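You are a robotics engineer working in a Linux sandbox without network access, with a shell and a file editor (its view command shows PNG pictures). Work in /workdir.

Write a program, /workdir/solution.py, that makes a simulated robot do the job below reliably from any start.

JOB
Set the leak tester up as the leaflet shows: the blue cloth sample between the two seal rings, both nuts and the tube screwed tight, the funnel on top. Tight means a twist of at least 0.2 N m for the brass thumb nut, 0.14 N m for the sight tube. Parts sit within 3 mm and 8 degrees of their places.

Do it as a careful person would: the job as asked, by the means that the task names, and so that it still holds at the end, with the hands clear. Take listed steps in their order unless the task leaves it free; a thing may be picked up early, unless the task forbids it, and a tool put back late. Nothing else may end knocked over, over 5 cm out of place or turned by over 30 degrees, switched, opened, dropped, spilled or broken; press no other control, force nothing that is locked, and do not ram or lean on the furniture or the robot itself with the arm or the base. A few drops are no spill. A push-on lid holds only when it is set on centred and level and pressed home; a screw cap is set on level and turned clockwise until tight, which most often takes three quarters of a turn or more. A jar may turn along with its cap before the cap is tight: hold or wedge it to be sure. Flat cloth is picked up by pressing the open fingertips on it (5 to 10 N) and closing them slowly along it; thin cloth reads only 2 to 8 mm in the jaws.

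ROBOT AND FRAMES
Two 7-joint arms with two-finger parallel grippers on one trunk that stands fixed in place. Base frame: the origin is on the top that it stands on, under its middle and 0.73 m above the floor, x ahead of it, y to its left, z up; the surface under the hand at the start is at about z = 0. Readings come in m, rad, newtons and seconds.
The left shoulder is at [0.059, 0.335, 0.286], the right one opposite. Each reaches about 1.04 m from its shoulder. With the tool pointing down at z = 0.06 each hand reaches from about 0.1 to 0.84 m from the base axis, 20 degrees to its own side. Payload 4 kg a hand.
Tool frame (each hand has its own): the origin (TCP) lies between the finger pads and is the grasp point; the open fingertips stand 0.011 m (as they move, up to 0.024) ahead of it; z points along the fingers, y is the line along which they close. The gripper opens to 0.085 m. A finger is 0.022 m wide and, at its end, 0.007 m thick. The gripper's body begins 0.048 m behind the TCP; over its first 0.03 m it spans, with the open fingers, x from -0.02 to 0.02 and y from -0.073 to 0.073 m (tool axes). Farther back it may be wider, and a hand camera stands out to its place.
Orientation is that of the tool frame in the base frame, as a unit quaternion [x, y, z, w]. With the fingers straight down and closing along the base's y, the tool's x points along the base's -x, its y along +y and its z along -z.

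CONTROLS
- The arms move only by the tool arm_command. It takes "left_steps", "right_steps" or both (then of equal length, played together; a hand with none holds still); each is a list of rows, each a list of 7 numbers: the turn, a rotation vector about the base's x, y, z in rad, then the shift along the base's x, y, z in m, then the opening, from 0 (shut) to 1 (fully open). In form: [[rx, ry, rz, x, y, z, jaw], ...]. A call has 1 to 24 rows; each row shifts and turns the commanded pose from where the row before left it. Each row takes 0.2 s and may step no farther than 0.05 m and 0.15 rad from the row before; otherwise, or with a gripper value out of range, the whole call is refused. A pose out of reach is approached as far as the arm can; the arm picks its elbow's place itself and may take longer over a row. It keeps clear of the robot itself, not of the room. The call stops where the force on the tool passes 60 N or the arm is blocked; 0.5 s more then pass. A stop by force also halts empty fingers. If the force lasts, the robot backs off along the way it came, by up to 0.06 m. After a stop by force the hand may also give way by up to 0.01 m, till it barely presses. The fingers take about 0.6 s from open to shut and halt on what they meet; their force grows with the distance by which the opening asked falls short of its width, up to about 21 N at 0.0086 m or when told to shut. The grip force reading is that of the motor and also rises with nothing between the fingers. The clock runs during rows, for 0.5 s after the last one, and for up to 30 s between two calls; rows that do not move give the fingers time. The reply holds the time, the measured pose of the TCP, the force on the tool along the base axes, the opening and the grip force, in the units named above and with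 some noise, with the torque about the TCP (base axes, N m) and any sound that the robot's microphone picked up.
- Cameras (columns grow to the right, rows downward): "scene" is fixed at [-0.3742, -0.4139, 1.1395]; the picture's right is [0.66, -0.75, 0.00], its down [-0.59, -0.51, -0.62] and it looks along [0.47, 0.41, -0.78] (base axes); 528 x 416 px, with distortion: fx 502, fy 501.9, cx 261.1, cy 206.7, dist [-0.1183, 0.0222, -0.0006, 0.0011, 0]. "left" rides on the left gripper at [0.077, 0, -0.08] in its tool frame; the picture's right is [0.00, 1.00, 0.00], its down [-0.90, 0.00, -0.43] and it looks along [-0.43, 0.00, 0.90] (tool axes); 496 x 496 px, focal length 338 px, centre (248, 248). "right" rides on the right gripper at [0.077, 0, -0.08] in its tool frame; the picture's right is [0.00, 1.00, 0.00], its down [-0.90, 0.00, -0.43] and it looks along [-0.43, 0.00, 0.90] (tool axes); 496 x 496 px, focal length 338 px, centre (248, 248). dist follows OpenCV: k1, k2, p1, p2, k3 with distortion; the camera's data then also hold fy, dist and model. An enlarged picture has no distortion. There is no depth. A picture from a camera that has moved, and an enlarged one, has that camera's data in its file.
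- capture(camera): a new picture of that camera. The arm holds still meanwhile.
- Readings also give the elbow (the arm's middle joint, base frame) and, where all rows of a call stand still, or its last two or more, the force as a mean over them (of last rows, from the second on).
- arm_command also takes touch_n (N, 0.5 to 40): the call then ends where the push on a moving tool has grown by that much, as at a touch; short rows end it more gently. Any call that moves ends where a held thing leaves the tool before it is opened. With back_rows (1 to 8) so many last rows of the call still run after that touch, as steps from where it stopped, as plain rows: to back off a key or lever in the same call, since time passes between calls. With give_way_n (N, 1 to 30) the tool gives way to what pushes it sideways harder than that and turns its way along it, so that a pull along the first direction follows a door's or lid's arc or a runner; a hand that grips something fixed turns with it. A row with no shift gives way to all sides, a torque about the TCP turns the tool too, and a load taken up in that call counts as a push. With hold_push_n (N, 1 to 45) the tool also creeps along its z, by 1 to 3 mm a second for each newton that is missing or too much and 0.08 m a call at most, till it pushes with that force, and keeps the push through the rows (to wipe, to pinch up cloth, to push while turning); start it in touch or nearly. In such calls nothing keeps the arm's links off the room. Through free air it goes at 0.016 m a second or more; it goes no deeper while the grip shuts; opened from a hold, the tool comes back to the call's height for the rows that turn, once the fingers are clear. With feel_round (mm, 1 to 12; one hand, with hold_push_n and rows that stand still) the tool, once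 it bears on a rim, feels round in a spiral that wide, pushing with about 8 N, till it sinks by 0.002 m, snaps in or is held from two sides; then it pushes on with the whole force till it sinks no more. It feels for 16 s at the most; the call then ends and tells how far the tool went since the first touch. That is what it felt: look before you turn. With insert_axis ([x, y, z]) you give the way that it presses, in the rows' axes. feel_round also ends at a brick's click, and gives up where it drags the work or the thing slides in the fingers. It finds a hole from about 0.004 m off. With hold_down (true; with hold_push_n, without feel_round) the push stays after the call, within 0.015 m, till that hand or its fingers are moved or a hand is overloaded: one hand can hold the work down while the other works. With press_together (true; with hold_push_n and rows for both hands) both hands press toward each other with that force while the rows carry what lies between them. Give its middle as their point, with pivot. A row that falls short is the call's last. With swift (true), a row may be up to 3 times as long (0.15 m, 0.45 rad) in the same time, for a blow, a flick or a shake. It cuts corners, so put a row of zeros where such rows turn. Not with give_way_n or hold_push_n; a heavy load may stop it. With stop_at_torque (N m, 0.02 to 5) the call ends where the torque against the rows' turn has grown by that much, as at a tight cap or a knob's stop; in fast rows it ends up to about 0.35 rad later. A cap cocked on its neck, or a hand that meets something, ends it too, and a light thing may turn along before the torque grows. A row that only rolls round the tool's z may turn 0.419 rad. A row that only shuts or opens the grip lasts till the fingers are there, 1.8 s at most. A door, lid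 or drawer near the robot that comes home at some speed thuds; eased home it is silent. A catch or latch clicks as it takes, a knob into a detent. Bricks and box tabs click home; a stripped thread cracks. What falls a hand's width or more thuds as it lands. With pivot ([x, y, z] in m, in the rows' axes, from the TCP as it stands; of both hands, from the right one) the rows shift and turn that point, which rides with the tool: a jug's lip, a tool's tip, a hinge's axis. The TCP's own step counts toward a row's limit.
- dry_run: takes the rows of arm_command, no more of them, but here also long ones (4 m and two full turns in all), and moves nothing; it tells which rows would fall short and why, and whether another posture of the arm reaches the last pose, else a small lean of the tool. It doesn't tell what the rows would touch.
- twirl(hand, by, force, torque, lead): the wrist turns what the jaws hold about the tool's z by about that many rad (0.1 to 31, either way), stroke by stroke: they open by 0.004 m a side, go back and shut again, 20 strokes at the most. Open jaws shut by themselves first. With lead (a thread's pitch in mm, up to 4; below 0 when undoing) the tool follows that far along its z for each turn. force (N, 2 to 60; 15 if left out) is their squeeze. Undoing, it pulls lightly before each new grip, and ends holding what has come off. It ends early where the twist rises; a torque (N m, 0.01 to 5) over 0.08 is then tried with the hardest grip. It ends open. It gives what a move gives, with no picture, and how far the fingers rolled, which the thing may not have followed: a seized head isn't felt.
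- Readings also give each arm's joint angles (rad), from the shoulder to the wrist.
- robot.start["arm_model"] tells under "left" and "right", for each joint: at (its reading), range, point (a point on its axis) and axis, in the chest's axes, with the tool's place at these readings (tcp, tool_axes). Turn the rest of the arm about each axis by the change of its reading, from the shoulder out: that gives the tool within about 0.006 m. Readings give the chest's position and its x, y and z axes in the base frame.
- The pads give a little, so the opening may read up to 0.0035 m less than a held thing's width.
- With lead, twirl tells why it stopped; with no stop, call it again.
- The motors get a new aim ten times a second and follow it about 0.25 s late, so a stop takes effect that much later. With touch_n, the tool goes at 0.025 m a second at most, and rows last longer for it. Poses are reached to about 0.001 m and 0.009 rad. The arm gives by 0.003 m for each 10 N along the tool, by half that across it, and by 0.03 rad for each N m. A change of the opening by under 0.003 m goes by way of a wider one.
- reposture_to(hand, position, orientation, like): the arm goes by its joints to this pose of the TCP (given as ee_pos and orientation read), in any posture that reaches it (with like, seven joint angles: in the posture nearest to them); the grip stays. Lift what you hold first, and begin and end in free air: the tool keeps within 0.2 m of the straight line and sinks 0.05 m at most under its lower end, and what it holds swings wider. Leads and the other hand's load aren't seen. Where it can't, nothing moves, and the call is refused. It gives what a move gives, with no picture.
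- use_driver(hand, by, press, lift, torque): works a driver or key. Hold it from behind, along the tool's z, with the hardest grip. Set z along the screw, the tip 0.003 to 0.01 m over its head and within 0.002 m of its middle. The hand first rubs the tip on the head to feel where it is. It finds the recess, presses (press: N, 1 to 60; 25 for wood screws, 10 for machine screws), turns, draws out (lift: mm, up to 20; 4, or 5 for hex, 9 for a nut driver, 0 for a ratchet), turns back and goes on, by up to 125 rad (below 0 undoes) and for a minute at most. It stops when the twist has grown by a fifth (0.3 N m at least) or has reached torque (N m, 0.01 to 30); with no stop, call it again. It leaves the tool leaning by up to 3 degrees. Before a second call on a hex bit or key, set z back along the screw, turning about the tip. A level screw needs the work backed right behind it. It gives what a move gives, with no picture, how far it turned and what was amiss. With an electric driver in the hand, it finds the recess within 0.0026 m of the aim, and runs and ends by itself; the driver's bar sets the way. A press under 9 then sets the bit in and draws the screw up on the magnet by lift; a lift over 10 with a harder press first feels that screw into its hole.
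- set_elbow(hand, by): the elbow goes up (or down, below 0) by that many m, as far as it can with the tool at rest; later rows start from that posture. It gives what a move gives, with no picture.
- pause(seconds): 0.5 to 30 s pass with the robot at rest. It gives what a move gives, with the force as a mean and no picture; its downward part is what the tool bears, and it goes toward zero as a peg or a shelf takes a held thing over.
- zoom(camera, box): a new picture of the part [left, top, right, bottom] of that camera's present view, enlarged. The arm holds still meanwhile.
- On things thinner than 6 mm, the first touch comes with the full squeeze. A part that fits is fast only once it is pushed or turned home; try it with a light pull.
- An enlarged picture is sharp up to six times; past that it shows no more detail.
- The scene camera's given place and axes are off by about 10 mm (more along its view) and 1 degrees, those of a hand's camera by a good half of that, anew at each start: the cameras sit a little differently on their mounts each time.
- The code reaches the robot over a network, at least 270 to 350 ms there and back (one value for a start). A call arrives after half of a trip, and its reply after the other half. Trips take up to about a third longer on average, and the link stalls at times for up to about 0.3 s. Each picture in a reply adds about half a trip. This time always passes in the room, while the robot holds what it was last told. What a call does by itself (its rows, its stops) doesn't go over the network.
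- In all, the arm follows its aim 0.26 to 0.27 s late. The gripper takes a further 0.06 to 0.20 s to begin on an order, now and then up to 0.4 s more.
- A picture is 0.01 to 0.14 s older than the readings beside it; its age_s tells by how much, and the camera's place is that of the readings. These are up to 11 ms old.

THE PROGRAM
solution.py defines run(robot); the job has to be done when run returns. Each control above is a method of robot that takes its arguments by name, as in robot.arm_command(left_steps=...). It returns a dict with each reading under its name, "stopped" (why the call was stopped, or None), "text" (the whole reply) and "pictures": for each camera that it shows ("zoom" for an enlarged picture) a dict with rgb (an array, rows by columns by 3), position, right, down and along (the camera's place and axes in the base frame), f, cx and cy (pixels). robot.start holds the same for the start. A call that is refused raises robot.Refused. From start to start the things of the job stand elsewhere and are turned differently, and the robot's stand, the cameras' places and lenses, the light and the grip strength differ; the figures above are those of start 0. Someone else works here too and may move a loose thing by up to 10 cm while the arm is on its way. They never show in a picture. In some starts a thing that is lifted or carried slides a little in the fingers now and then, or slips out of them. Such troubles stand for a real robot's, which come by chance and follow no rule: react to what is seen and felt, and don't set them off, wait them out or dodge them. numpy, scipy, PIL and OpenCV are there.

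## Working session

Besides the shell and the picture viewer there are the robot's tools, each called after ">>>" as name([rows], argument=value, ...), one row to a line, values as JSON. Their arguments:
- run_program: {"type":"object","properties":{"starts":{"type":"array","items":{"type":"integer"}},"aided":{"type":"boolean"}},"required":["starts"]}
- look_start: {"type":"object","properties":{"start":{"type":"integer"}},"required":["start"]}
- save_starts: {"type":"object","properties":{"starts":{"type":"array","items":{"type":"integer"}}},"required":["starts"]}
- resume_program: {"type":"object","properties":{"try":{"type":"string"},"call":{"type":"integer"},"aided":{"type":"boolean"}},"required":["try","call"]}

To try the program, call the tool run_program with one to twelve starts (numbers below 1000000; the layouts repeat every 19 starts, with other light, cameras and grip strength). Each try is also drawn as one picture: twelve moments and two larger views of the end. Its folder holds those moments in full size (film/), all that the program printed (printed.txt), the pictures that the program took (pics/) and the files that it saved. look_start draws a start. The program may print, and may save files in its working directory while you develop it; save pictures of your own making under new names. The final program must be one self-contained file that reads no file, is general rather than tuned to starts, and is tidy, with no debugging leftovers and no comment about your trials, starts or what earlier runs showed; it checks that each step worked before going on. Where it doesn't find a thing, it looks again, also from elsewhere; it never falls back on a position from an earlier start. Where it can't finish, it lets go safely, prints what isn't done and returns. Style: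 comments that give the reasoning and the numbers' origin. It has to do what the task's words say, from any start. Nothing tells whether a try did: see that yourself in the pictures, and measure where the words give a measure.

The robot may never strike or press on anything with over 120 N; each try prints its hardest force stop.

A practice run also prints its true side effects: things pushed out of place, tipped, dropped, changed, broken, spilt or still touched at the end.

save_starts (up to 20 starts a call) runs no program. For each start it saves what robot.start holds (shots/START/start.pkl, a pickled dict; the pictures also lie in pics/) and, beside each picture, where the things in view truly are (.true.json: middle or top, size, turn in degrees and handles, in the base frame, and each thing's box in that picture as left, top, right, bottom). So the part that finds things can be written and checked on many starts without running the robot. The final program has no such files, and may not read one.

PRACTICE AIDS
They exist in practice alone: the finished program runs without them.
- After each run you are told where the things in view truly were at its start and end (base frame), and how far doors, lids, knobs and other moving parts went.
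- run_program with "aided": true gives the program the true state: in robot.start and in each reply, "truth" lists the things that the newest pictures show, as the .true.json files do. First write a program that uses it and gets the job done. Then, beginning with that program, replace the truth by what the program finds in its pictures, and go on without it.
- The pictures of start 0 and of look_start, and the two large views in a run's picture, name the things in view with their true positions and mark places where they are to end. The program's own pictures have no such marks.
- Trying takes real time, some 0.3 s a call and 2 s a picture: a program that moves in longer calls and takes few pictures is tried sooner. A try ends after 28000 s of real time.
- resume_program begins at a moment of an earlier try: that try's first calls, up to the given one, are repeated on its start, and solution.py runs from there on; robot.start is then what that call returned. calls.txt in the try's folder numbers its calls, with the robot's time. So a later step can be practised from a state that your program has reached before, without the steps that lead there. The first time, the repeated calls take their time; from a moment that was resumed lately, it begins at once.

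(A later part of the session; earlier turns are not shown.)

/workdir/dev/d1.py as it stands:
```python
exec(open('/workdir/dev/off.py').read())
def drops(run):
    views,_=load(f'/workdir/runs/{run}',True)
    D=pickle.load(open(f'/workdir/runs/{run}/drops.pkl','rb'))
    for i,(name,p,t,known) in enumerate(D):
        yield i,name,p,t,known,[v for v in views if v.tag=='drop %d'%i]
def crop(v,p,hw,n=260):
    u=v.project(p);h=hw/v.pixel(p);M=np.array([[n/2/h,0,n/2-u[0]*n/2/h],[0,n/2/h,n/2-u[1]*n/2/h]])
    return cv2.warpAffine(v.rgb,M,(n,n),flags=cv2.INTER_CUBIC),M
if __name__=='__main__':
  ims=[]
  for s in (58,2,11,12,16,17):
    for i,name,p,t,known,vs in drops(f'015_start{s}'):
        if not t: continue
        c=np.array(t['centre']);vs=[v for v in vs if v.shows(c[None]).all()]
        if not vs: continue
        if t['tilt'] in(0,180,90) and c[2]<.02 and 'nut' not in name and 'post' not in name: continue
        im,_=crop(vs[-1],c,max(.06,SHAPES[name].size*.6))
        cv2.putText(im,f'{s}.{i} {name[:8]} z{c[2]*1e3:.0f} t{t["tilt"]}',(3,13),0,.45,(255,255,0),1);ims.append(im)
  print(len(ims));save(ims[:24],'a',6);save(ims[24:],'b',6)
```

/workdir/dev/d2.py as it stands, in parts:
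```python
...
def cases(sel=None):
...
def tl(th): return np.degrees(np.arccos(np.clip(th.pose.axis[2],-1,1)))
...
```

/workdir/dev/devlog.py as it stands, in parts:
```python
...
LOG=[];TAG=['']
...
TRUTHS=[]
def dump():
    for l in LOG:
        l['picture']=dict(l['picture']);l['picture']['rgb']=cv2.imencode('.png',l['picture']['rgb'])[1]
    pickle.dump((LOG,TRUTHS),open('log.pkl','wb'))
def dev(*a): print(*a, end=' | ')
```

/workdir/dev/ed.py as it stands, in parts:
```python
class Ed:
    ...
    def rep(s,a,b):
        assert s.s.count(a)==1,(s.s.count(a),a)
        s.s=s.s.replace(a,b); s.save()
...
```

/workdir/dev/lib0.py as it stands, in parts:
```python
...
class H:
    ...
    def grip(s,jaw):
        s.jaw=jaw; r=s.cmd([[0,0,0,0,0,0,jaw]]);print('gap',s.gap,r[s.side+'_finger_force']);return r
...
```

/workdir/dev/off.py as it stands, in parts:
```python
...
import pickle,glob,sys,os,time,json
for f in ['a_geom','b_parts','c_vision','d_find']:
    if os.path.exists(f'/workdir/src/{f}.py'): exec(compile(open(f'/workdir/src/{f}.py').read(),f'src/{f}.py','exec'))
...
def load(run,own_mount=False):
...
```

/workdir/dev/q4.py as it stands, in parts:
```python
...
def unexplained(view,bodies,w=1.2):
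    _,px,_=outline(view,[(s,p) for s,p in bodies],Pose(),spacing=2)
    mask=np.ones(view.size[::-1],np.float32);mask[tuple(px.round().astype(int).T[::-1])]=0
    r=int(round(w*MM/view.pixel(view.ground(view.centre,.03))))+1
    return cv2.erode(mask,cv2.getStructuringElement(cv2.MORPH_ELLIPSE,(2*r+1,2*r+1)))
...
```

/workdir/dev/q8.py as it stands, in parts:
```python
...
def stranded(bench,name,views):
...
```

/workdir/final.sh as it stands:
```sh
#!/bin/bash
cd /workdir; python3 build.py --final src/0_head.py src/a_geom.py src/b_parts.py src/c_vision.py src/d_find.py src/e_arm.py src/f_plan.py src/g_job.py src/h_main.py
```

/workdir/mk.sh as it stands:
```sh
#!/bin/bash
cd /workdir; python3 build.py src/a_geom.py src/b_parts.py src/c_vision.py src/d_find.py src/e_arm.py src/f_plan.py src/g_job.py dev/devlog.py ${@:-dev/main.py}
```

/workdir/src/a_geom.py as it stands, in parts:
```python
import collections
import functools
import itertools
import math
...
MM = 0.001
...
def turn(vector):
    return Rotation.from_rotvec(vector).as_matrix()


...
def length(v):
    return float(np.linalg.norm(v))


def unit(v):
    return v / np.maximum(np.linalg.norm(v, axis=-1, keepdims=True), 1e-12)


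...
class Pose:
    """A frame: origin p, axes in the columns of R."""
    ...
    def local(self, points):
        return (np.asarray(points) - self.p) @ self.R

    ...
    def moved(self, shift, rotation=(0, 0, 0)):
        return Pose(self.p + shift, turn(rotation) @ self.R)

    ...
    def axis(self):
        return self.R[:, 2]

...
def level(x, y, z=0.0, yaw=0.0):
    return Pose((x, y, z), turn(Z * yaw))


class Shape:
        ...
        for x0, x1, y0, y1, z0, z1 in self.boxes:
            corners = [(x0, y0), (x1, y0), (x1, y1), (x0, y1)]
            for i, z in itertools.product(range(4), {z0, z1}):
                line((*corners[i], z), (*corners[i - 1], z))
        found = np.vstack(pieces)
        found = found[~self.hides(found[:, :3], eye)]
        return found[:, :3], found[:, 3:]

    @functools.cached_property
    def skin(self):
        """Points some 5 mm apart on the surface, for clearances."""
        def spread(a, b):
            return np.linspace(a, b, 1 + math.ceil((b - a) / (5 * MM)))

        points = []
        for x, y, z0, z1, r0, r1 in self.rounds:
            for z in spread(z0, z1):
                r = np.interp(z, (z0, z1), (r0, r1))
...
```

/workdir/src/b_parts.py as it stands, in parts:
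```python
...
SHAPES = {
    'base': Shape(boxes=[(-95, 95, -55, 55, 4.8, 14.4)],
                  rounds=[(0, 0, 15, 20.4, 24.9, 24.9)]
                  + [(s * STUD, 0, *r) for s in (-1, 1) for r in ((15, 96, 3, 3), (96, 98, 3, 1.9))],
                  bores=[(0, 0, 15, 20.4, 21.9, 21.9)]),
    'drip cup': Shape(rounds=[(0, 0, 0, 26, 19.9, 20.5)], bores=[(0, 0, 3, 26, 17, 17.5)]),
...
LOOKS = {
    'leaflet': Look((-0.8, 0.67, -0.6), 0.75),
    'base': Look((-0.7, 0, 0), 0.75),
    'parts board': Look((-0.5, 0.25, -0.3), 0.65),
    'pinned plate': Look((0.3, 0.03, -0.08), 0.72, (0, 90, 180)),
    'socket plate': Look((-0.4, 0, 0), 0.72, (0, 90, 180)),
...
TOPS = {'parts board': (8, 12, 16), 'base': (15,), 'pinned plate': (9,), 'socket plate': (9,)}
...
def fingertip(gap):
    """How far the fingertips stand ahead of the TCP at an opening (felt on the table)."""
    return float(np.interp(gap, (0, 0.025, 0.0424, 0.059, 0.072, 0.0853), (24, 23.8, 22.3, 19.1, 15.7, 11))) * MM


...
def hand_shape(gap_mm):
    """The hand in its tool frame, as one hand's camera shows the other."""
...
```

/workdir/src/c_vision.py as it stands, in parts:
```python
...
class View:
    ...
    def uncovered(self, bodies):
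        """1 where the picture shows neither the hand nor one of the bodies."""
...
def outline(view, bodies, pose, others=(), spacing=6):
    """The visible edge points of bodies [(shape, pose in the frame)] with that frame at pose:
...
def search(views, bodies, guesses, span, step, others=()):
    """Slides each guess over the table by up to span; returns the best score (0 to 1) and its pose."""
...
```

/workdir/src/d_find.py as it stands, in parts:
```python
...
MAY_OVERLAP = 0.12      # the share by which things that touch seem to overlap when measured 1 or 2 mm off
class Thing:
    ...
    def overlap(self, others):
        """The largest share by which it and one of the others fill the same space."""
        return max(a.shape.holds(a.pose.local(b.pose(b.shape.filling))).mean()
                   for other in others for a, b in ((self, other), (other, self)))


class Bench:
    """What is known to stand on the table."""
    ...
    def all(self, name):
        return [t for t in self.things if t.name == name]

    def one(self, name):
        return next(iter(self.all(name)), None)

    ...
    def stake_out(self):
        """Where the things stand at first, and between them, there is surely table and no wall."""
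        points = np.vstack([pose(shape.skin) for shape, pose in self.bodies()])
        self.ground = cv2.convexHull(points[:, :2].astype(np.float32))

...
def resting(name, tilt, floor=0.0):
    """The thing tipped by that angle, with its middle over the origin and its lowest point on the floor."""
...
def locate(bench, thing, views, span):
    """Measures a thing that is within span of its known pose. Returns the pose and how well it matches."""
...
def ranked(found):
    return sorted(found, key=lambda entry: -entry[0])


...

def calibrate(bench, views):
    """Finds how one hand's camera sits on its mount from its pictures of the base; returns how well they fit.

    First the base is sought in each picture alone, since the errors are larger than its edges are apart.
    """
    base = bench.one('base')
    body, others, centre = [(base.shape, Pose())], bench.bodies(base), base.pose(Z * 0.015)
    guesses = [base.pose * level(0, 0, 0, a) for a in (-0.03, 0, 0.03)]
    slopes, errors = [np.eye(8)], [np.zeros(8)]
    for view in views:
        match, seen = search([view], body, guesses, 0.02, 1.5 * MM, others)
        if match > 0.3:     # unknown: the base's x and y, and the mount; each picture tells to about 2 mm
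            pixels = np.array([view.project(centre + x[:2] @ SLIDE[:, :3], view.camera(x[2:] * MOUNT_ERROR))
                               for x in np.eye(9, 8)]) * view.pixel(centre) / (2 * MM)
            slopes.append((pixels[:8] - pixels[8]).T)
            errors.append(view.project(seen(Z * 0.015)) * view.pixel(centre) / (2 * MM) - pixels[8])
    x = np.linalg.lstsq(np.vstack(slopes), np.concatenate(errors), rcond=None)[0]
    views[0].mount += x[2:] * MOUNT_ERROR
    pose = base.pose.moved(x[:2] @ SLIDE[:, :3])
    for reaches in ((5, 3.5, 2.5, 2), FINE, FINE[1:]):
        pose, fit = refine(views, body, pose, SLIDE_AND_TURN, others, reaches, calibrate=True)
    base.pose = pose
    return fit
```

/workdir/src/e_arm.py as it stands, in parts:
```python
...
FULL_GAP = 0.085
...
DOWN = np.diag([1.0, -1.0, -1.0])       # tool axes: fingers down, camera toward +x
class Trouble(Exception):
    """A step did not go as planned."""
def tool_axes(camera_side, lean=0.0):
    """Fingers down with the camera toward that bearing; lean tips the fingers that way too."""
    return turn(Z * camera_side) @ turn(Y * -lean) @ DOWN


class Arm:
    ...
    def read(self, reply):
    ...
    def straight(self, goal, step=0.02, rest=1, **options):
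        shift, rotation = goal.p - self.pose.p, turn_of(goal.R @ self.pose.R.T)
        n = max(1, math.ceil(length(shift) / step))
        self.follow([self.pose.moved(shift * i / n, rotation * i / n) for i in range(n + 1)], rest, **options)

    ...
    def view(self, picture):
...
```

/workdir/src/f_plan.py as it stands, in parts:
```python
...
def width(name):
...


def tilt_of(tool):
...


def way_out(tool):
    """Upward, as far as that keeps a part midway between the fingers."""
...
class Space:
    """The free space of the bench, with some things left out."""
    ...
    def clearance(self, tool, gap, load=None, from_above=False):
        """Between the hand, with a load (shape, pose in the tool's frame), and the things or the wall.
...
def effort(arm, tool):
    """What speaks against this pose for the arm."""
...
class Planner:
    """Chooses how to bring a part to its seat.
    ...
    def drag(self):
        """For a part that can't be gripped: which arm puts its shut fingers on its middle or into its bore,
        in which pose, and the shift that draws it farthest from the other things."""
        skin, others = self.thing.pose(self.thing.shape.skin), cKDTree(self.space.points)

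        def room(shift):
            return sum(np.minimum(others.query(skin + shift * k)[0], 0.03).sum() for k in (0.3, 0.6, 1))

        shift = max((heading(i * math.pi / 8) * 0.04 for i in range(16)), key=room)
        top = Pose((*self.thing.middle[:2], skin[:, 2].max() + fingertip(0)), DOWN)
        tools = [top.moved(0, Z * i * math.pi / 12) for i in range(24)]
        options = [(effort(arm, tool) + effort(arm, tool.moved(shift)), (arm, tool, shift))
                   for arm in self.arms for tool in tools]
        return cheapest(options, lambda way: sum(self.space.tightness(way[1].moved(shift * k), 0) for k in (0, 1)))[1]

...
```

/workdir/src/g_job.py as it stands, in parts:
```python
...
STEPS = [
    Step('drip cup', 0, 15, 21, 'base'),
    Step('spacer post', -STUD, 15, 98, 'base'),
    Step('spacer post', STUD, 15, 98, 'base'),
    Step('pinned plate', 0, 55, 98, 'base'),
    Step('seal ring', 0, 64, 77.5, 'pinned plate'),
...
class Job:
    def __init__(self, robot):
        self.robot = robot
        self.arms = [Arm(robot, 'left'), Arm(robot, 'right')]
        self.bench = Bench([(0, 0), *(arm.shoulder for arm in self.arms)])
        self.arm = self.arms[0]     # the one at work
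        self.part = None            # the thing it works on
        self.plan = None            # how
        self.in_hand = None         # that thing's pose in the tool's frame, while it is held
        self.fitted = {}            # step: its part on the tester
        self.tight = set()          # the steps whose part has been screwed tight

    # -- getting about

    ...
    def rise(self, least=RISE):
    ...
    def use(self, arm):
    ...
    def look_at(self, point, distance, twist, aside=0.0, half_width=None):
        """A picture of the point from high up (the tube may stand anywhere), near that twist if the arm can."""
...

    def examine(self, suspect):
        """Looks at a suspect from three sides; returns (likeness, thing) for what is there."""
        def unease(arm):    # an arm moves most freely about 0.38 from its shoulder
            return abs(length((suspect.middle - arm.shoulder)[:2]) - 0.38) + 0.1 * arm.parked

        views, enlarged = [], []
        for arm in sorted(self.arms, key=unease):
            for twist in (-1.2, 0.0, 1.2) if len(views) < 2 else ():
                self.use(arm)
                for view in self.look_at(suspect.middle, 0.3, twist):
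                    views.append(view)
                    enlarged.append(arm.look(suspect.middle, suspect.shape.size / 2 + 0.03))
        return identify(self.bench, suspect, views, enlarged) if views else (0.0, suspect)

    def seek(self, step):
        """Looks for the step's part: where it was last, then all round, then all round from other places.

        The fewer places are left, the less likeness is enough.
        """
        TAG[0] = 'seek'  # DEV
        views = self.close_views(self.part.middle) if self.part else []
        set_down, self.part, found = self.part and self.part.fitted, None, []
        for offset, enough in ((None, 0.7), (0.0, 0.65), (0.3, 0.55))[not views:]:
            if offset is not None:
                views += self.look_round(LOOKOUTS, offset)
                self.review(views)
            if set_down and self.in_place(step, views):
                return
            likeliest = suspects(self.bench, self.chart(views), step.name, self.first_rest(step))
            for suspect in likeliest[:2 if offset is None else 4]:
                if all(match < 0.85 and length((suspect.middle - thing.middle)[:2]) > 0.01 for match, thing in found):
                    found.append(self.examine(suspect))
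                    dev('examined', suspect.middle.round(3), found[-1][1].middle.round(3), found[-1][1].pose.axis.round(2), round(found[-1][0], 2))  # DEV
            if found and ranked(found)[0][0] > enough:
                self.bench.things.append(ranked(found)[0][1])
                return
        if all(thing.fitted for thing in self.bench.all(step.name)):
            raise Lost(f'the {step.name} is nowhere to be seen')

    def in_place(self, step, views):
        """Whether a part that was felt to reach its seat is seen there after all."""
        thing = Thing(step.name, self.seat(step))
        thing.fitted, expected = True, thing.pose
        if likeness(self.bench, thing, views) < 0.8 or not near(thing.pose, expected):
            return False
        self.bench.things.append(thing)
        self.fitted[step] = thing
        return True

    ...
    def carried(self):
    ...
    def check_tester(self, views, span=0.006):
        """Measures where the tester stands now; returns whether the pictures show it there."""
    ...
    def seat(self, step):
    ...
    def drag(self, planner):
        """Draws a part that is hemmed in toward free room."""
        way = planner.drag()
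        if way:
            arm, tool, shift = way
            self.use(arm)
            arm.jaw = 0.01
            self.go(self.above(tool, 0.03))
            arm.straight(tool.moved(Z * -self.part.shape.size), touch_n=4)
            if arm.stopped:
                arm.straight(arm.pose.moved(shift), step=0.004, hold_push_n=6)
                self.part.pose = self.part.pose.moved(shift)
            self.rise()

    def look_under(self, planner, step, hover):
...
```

```bash
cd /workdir
cat dev/devlog.py dev/ed.py pr.sh; cat > /tmp/e1.py <<'E'
exec(open('dev/ed.py').read())
Ed('a_geom').rep("import collections\n","import collections\nimport copy\n")
Ed('c_vision').rep('''    @functools.cached_property
    def grain(self):''','''    def unexplained(self, bodies, covers):
        """The same picture without the edges that lie within three pixels of the bodies' own, or on the covers."""
        mask, other = self.uncovered(covers), copy.copy(self)
        columns, rows = outline(self, bodies, Pose(), spacing=2)[1].round().astype(int).T
        mask[rows, columns] = 0
        other.field = self.field * cv2.erode(mask, np.ones((7, 7)))[..., None]
        return other

    @functools.cached_property
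    def grain(self):''')
Ed('d_find').rep('''def calibrate(bench, views):''','''def stranded(bench, name, views):
    """Seeks a part that lies, leans or stands on the base's margin; returns (likeness, thing).

    There the plates shade it and their edges outdo its own, so the tester is blanked out of the pictures.
    """
    base, body, tester = bench.one('base').pose, [(SHAPES[name], Pose())], [(t.shape, t.pose) for t in bench.tester()]
    views = [view.unexplained(tester, [(s, pose) for s, pose in tester if pose.p[2] > 0.05]) for view in views]
    rests = [level(0, 0, 0, yaw) * resting(name, tilt, TOPS['base'][0] * MM) for tilt in np.radians((0, 45, 60, 75, 90))
             for yaw in np.arange(0, 2 * math.pi, 0.2 / max(math.sin(tilt), 0.01))]
    squares = [*itertools.product((-75, -25, 25, 75), (-42, 42)), (-85, 0), (85, 0)]    # each 50 mm wide
    tried = ranked(search(views, body, [base * level(x * MM, y * MM) * rest], 0.025, 1.5 * MM)
                   for x, y in squares for rest in rests)
    free = (thing for _, pose in tried if (thing := Thing(name, pose)).overlap(bench.things) < MAY_OVERLAP)
    found = [(0.0, None)]
    for thing in itertools.islice(free, 12):
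        thing.pose, match = locate(bench, thing, views, 3 * MM)
        if thing.overlap(bench.things) < MAY_OVERLAP:
            found.append((match / LOOKS[name].match, thing))
    bench.dev = ranked(found)  # DEV
    return ranked(found)[0]


def calibrate(bench, views):''')
Ed('f_plan').rep('''        in which pose, and the shift that draws it farthest from the other things."""''','''        in which pose, and the shift that draws it farthest from the other things.

        Where something overhangs the part, the hand leans away from that or touches nearer the free side.
        """''')
Ed('f_plan').rep('''        top = Pose((*self.thing.middle[:2], skin[:, 2].max() + fingertip(0)), DOWN)
        tools = [top.moved(0, Z * i * math.pi / 12) for i in range(24)]
        options = [(effort(arm, tool) + effort(arm, tool.moved(shift)), (arm, tool, shift))
                   for arm in self.arms for tool in tools]
''','''        rim, options = max(skin, key=shift.dot) - self.thing.middle, []
        for aside, lean, i in itertools.product((0 * rim, shift / 10, rim / 2, rim), (0, 0.3, 0.6), range(24)):
            R = turn(np.cross(Z, unit(shift)) * lean) @ tool_axes(i * math.pi / 12)
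            tool = Pose(self.thing.middle + aside - R[:, 2] * fingertip(0), R)
            tool = tool.moved(Z * (skin[:, 2].max() - tool(hand_shape(0).corners)[:, 2].min()))
            options += [(effort(arm, tool) + effort(arm, tool.moved(shift)) + 200 * length(aside[:2]),
                         (arm, tool, shift)) for arm in self.arms]
''')
g=Ed('g_job')
g.rep('''            arm.straight(tool.moved(Z * -self.part.shape.size), touch_n=4)
            if arm.stopped:
                arm.straight(arm.pose.moved(shift), step=0.004, hold_push_n=6)
                self.part.pose = self.part.pose.moved(shift)
            self.rise()
''','''            arm.straight(tool.moved(way_out(tool) * -self.part.shape.size), touch_n=4)
            arm.failures.append(tool)       # so that a second try differs
            dev('DRAG', arm.side, 'tilt %.1f' % tilt_of(tool), 'touch %.1f' % ((arm.pose.p - tool.p)[2] * 1e3), (shift * 1e3).round())  # DEV
            if arm.stopped:
                arm.straight(arm.pose.moved(shift), step=0.004, hold_push_n=6, insert_axis=[0, 0, -1])
                self.part.pose = self.part.pose.moved(shift)
            self.rise()
        return bool(way)
''')
g=Ed('g_job')
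g.rep('''"""Draws a part that is hemmed in toward free room."""''','''"""Draws a part that is hemmed in toward free room; returns whether a hand could get at it."""''')
g=Ed('g_job')
g.rep('''                self.bench.things.append(ranked(found)[0][1])
                return
''','''                self.bench.things.append(ranked(found)[0][1])
                return
            if offset == 0 and width(step.name) < 0.05 and self.clear_base(step):
                return
''')
g=Ed('g_job')
g.rep('''    def in_place(self, step, views):''','''    def clear_base(self, step):
        """Looks closely for a small part on the base, and draws it out to where it is easier to see and to grip.

        Returns whether it is there and has to be taken as it lies.
        """
        TAG[0] = 'stranded %d' % self.robot.clock  # DEV
        middle, views = self.bench.one('base').pose(Z * 0.03), []
        for arm in self.by_ease(middle):
            for twist in (-2.0, -1.0, 0.0, 1.0, 2.0) if len(views) < 3 else ():
                self.use(arm)
                views += self.look_at(middle, 0.3, twist, 0.0, 0.11)
        self.check_tester(views)
        BENCHES.append((TAG[0], step.name, [(t.name, t.pose.p, t.pose.R, t.fitted) for t in self.bench.things]))  # DEV
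        match, thing = stranded(self.bench, step.name, views)
        dev('STRANDED %.2f' % match, thing and ((self.bench.one('base').pose.local(thing.middle) * 1e3).round(), thing.pose.axis.round(2)))  # DEV
        # Shadows and lettering give up to 0.3. What two pulls have not moved is taken to be one of these.
        if match < 0.4 or sum(length(thing.middle - place) < 5 * MM for place in self.drawn) > 1:
            return False
        self.part = thing
        self.drawn.append(thing.middle)
        self.bench.things.append(thing)
        if self.drag(Planner(self.bench, self.arms, thing, self.seat(step))):
            raise Trouble(f'the {step.name} had fallen onto the base')
        return True

    def in_place(self, step, views):''')
g=Ed('g_job')
g.rep('''    def examine(self, suspect):
        """Looks at a suspect from three sides; returns (likeness, thing) for what is there."""
        def unease(arm):    # an arm moves most freely about 0.38 from its shoulder
            return abs(length((suspect.middle - arm.shoulder)[:2]) - 0.38) + 0.1 * arm.parked

        views, enlarged = [], []
        for arm in sorted(self.arms, key=unease):
''','''    def by_ease(self, point):
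        """The arms, the handier one first: an arm moves most freely about 0.38 from its shoulder."""
        return sorted(self.arms, key=lambda arm: abs(length((point - arm.shoulder)[:2]) - 0.38) + 0.1 * arm.parked)

    def examine(self, suspect):
        """Looks at a suspect from three sides; returns (likeness, thing) for what is there."""
        views, enlarged = [], []
        for arm in self.by_ease(suspect.middle):
''')
g=Ed('g_job')
g.rep('''        self.tight = set()          # the steps whose part has been screwed tight
''','''        self.tight = set()          # the steps whose part has been screwed tight
        self.drawn = []             # the places on the base from which a part has been drawn out
''')
E
python3 /tmp/e1.py; diff -r src old/src_022 | grep -c '^<'
```

```text
import pickle, traceback
LOG=[];TAG=['']
TRUE={}
NAMES={'tester base':'base','brass thumb nut':'thumb nut','tester leaflet':'leaflet'}
def spy(robot):
    """wraps the robot so that the truth of every reply is kept"""
    class Spy:
        start=robot.start;Refused=robot.Refused;calls=0;clock=0
        def __getattr__(s,n):
            def call(**k):
                r=getattr(robot,n)(**k);Spy.calls+=1;Spy.clock=r.get('clock',Spy.clock)
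                if 'truth' in r and r['pictures']: TRUTHS.append((len(LOG),r['truth']))
                return r
            return call
    TRUTHS.append((0,robot.start.get('truth',[])))
    return Spy()
TRUTHS=[]
def dump():
    for l in LOG:
        l['picture']=dict(l['picture']);l['picture']['rgb']=cv2.imencode('.png',l['picture']['rgb'])[1]
    pickle.dump((LOG,TRUTHS),open('log.pkl','wb'))
def dev(*a): print(*a, end=' | ')
class Ed:
    def __init__(s,f): s.p='/workdir/src/'+f+'.py' if '/' not in f else f; s.s=open(s.p).read()
    def rep(s,a,b):
        assert s.s.count(a)==1,(s.s.count(a),a)
        s.s=s.s.replace(a,b); s.save()
    def between(s,a,b,new):
        i=s.s.index(a);j=s.s.index(b,i) if b else len(s.s)
        s.s=s.s[:i]+new+s.s[j:]; s.save()
    def save(s): open(s.p,'w').write(s.s)
#!/bin/bash
# pr.sh RUN : printed.txt made short
grep -a -v '^$' runs/$1/printed.txt | sed -E 's/STOP stopped in row ([0-9]+) \((left|right) hand\): the force on the tool changed[^|]*/TOUCH\1 /g; s/the twist at the wrist rose[a-z ]*/TIGHT /g; s/\(array\(//g; s/  +/ /g; s/\[ /[/g; s/ \]/]/g; s/-0\.0 /0 /g; s/DRY (left|right) [a-z]+ hand would fall short: row[s]? [0-9, ]+/DRY /g; s/; another posture[^|]*//g'
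81
```

```bash
cd /workdir; python3 - <<'E'
s=open('dev/devlog.py').read()
s=s.replace("LOG=[];TAG=['']","LOG=[];TAG=[''];BENCHES=[]").replace("pickle.dump((LOG,TRUTHS),","pickle.dump((LOG,TRUTHS,BENCHES),")
open('dev/devlog.py','w').write(s)
E
cat > dev/q9.py <<'E'
exec(open('/workdir/dev/off.py').read())
for f in('e_arm','f_plan','g_job'): exec(compile(open(f'/workdir/src/{f}.py').read(),f,'exec'))
def dev(*a):pass
T,M=pickle.load(open('/workdir/dev/b136.pkl','rb'))
job=Job.__new__(Job);b=job.bench=Bench([]);job.fitted={}
for n,p,R,f in T:
    t=Thing(n,Pose(p,R));t.fitted=f;b.things.append(t)
class R: start=pickle.load(open('/workdir/shots/3/start.pkl','rb'))
arms=[Arm(R,'left'),Arm(R,'right')];b.stake_out()
base=b.one('base').pose
def T(x,y,yaw,tilt,floor=.015,name='seal ring'): return Thing(name,base*level(x*MM,y*MM,0,np.radians(yaw))*resting(name,np.radians(tilt),floor))
for args in[(-10,38,90,90),(10,-32,90,90),(-23,36,60,90),(35,45,0,90),(35,25,0,90),(85,20,0,90),(85,20,90,90),(0,38,90,70),(0,40,90,50),(-30,42,0,0),(35,-40,0,0),(-37,30,0,0),(0,48,0,0),(80,35,0,0),(38,30,0,0,.015,'thumb nut'),(38,20,0,180,.015,'thumb nut'),(38,-30,30,90,.015,'thumb nut')]:
    t=T(*args);b.things.append(t);t0=time.time()
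    w=Planner(b,arms,t,job.seat(STEPS[6])).drag()
    if w:
        arm,tool,shift=w;sp=Space(b,t)
        print(args,arm.side,'tilt %.1f'%tilt_of(tool),'tip',(base.local(tool(Z*.024))*1e3).round(),'y',(tool.R[:,1]@base.R).round(1),'shift',(shift@base.R*1e3).round(),'clear %.0f'%(sp.clearance(tool,0,from_above=True)*1e3),'%.1fs'%(time.time()-t0),flush=True)
    else: print(args,None,'%.1fs'%(time.time()-t0))
    b.things.remove(t)
E
cat > dev/q10.py <<'E'
exec(open('/workdir/dev/d2.py').read().split("if __name__=='__main__'")[0])
for key,name,t,b,vs,allv in cases(['16','17']):
    if name not in('seal ring','sample hoop','thumb nut'): continue
    base=b.one('base').pose;loc=base.local(t['centre'])*1e3
    if abs(loc[0])>130 or abs(loc[1])>100: continue
    for v in allv: v.mount=v.logged
    t0=time.time();m,th=stranded(b,name,allv)
    print(key,name,loc.round(),t['tilt'],len(allv),'->','%.2f'%m,th and ((base.local(th.middle)*1e3).round(),round(tl(th))),'%.0fs'%(time.time()-t0),flush=True)
E
(OMP_NUM_THREADS=1 timeout 400 python3 dev/q10.py > /tmp/a.txt 2>&1 &  OMP_NUM_THREADS=1 python3 dev/q9.py; )
```

```text
(-10, 38, 90, 90) left tilt 0.0 tip [-9. 42. 59.] y [ 0.1 -1.   0. ] shift [ 6. 40.  0.] clear 5 1.6s
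(10, -32, 90, 90) right tilt 0.3 tip [  9. -36.  63.] y [-0.8  0.6  0.1] shift [ -6. -40.   0.] clear 2 2.0s
(-23, 36, 60, 90) left tilt 0.0 tip [-22.  40.  59.] y [ 0.1 -1.   0. ] shift [ 6. 40.  0.] clear 3 2.2s
(35, 45, 0, 90) left tilt 0.3 tip [35. 45. 62.] y [ 0.1 -0.9  0.3] shift [ 6. 40.  0.] clear 9 0.7s
(35, 25, 0, 90) left tilt 0.6 tip [36. 29. 66.] y [ 0.6 -0.7  0.4] shift [ 6. 40.  0.] clear 2 3.4s
(85, 20, 0, 90) right tilt 0.0 tip [89. 19. 59.] y [ 1.  -0.1  0. ] shift [40. -6.  0.] clear 4 1.6s
(85, 20, 90, 90) right tilt 0.0 tip [89. 19. 59.] y [ 1.  -0.1  0. ] shift [40. -6.  0.] clear 4 1.6s
(0, 38, 90, 70) right tilt 0.0 tip [ 1. 42. 58.] y [0.1 1.  0. ] shift [ 6. 40.  0.] clear 4 2.6s
(0, 40, 90, 50) left tilt 0.3 tip [ 0. 40. 54.] y [ 0.1 -0.9  0.3] shift [ 6. 40.  0.] clear 4 2.2s
(-30, 42, 0, 0) right tilt 0.3 tip [-30.  42.  23.] y [ 0.6  0.7 -0.3] shift [ 6. 40.  0.] clear 5 2.7s
(35, -40, 0, 0) right tilt 0.3 tip [ 35. -40.  23.] y [-0.4  0.9  0.3] shift [ -6. -40.   0.] clear 3 4.5s
(-37, 30, 0, 0) left tilt 0.6 tip [-37.  30.  25.] y [ 0.1 -0.8  0.5] shift [ 6. 40.  0.] clear 3 6.3s
(0, 48, 0, 0) right tilt 0.3 tip [ 0. 48. 23.] y [ 0.8  0.6 -0.2] shift [ 6. 40.  0.] clear 8 1.4s
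(80, 35, 0, 0) left tilt 0.6 tip [80. 35. 25.] y [-0.5 -0.7  0.5] shift [32. 24.  0.] clear 9 1.7s
(38, 30, 0, 0, 0.015, 'thumb nut') left tilt 0.3 tip [39. 43. 32.] y [ 0.1 -0.9  0.3] shift [ 6. 40.  0.] clear 6 7.4s
(38, 20, 0, 180, 0.015, 'thumb nut') left tilt 0.6 tip [42. 33. 36.] y [-1.  -0.1  0.1] shift [ 6. 40.  0.] clear 2 8.5s
(38, -30, 30, 90, 0.015, 'thumb nut') right tilt 0.0 tip [ 42. -43.  41.] y [1.  0.1 0. ] shift [ -6. -40.   0.] clear 2 6.7s
```

```bash
cd /workdir; python3 - <<'E'
import pickle,numpy as np
for s in range(19):
    st=pickle.load(open(f'shots/{s}/start.pkl','rb'))
    print(s,(round(st['left_ee_pos'][2],3),round(st['right_ee_pos'][2],3)),end='; ')
E
cat > dev/m_s2.py <<'E'

NOTES=[]
class Enough(Exception): pass
def run(robot):
    robot=spy(robot)
    np.set_printoptions(suppress=True,linewidth=200,legacy='1.25')
    job=Job(robot)
    seed=int(abs(robot.start['pictures']['left']['rgb'].astype(int).sum()))%100000
    rng=np.random.default_rng(seed+SALT)
    key=np.array([a.pose.p[2] for a in job.arms])
    quota,last=MODES[min(MODES,key=lambda k:length(key-k))]
    quota=dict(quota)
    play,fit,attempt=Arm.play,Job.fit,Job.attempt
    S=dict(d=None,step=None,report=None)
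    def slipping(arm,rows,**k):
        if job.in_hand and arm.jaw==0 and S['d'] is not None and not k:
            pose=arm.pose;seat=job.seat(S['step']).p
            for n,r in enumerate(rows):
                pose=pose.moved(np.array(r[3:6]),r[:3])
                if length(((pose*job.in_hand).p-seat)[:2])<S['d']:
                    d,S['d']=S['d'],None;w=(width(job.part.name)+.012)/FULL_GAP
                    rows=rows[:n]+[r[:6]+[w] for r in rows[n:n+2]]+[[0.]*6+[w]]*3+[[0.]*6+[0.]]*3
                    cut=max(0,n-16)
                    if cut: play(arm,rows[:cut])
                    arm.jaw=1.0;play(arm,rows[cut:]);arm.jaw=0.0
                    quota[STEPS.index(S['step'])]-=1
                    dev('\nSLIP',job.part.name,'d %.0f'%(d*1e3),(job.bench.one('base').pose.local(job.carried().p)*1e3).round())
                    S['report']=job.part.name,len(TRUTHS),[t.middle for t in job.bench.all(job.part.name) if t is not job.part]
                    raise Trouble('SLIP')
        play(arm,rows,**k)
    def fitting(job,planner,step):
        i=STEPS.index(step);S['step']=step
        S['d']=(rng.uniform(.018,.055) if i in(4,5,6) else rng.uniform(.005,.07)) if quota.get(i,0)>0 else None
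        try: fit(job,planner,step)
        finally: S['d']=None
    def report():
        if S['report']:
            name,k,known=S['report'];base=job.bench.one('base').pose
            c=[t for _,ts in TRUTHS[k:] for t in ts if NAMES.get(t['name'],t['name'])==name and all(length(o-t['centre'])>.004 for o in known)]
            o='%s@%s'%(name,c and ((base.local(c[0]['centre'])*1e3).round().astype(int).tolist(),c[0].get('tilt')))
            dev('TRUE',o);NOTES.append(o);S['report']=None
    seek=Job.seek
    def seeking(job,step):
        if not S['report']: S['report']=step.name,len(TRUTHS),[t.middle for t in job.bench.all(step.name)]
        try: seek(job,step)
        finally: report()
    def hooked(job,step,afresh):
        if STEPS.index(step)>last or robot.clock>LIMIT: raise Enough
        attempt(job,step,afresh)
    Arm.play,Job.attempt,Job.fit,Job.seek=slipping,hooked,fitting,seeking
    if quota.get(10): del STEPS[8:10];quota[8]=quota.pop(10);quota[9]=quota.pop(11)
    elif quota.get(8):
        def stop(job,step): raise Enough
        Job.screw_on=stop
    try: job.run()
    except Enough: NOTES.append('enough')
    except BaseException: NOTES.append(traceback.format_exc()[-400:]); print(traceback.format_exc())
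    print('\n'+' '*2400+'fitted',len(job.fitted),'tight',len(job.tight),'; '.join(NOTES))
    dump()
SALT=0;LIMIT=3300
E
cat /tmp/a.txt
```

```text
0 (0.348, 0.323); 1 (0.324, 0.304); 2 (0.368, 0.383); 3 (0.337, 0.33); 4 (0.364, 0.339); 5 (0.308, 0.285); 6 (0.3, 0.301); 7 (0.341, 0.367); 8 (0.292, 0.344); 9 (0.351, 0.283); 10 (0.383, 0.275); 11 (0.322, 0.354); 12 (0.299, 0.318); 13 (0.37, 0.352); 14 (0.384, 0.325); 15 (0.275, 0.339); 16 (0.298, 0.342); 17 (0.321, 0.293); 18 (0.366, 0.369); 16.5 seal ring [-23.  36.  37.] 90 3 -> 0.58 (array([-23.,  37.,  36.]), 90) 23s
16.7 thumb nut [-87. -69.   7.] 180 3 -> 0.82 (array([-88., -69.,   7.]), 0) 15s
17.0 seal ring [-68. -21.  35.] 58 3 -> 0.59 (array([-68., -21.,  34.]), 58) 26s
```

```bash
cd /workdir; cat >> dev/m_s2.py <<'E'
RINGS={4:3,5:2,6:3},6
MODES={(0.368,0.383):RINGS,(0.351,0.283):RINGS,(0.321,0.293):RINGS,(0.3,0.301):({7:2,8:5},8),(0.383,0.275):({10:3,11:3},11),(0.366,0.369):({0:2,1:2,2:2,3:2},3)}
E
./mk.sh dev/m_s2.py
```

```text
(no output)
```

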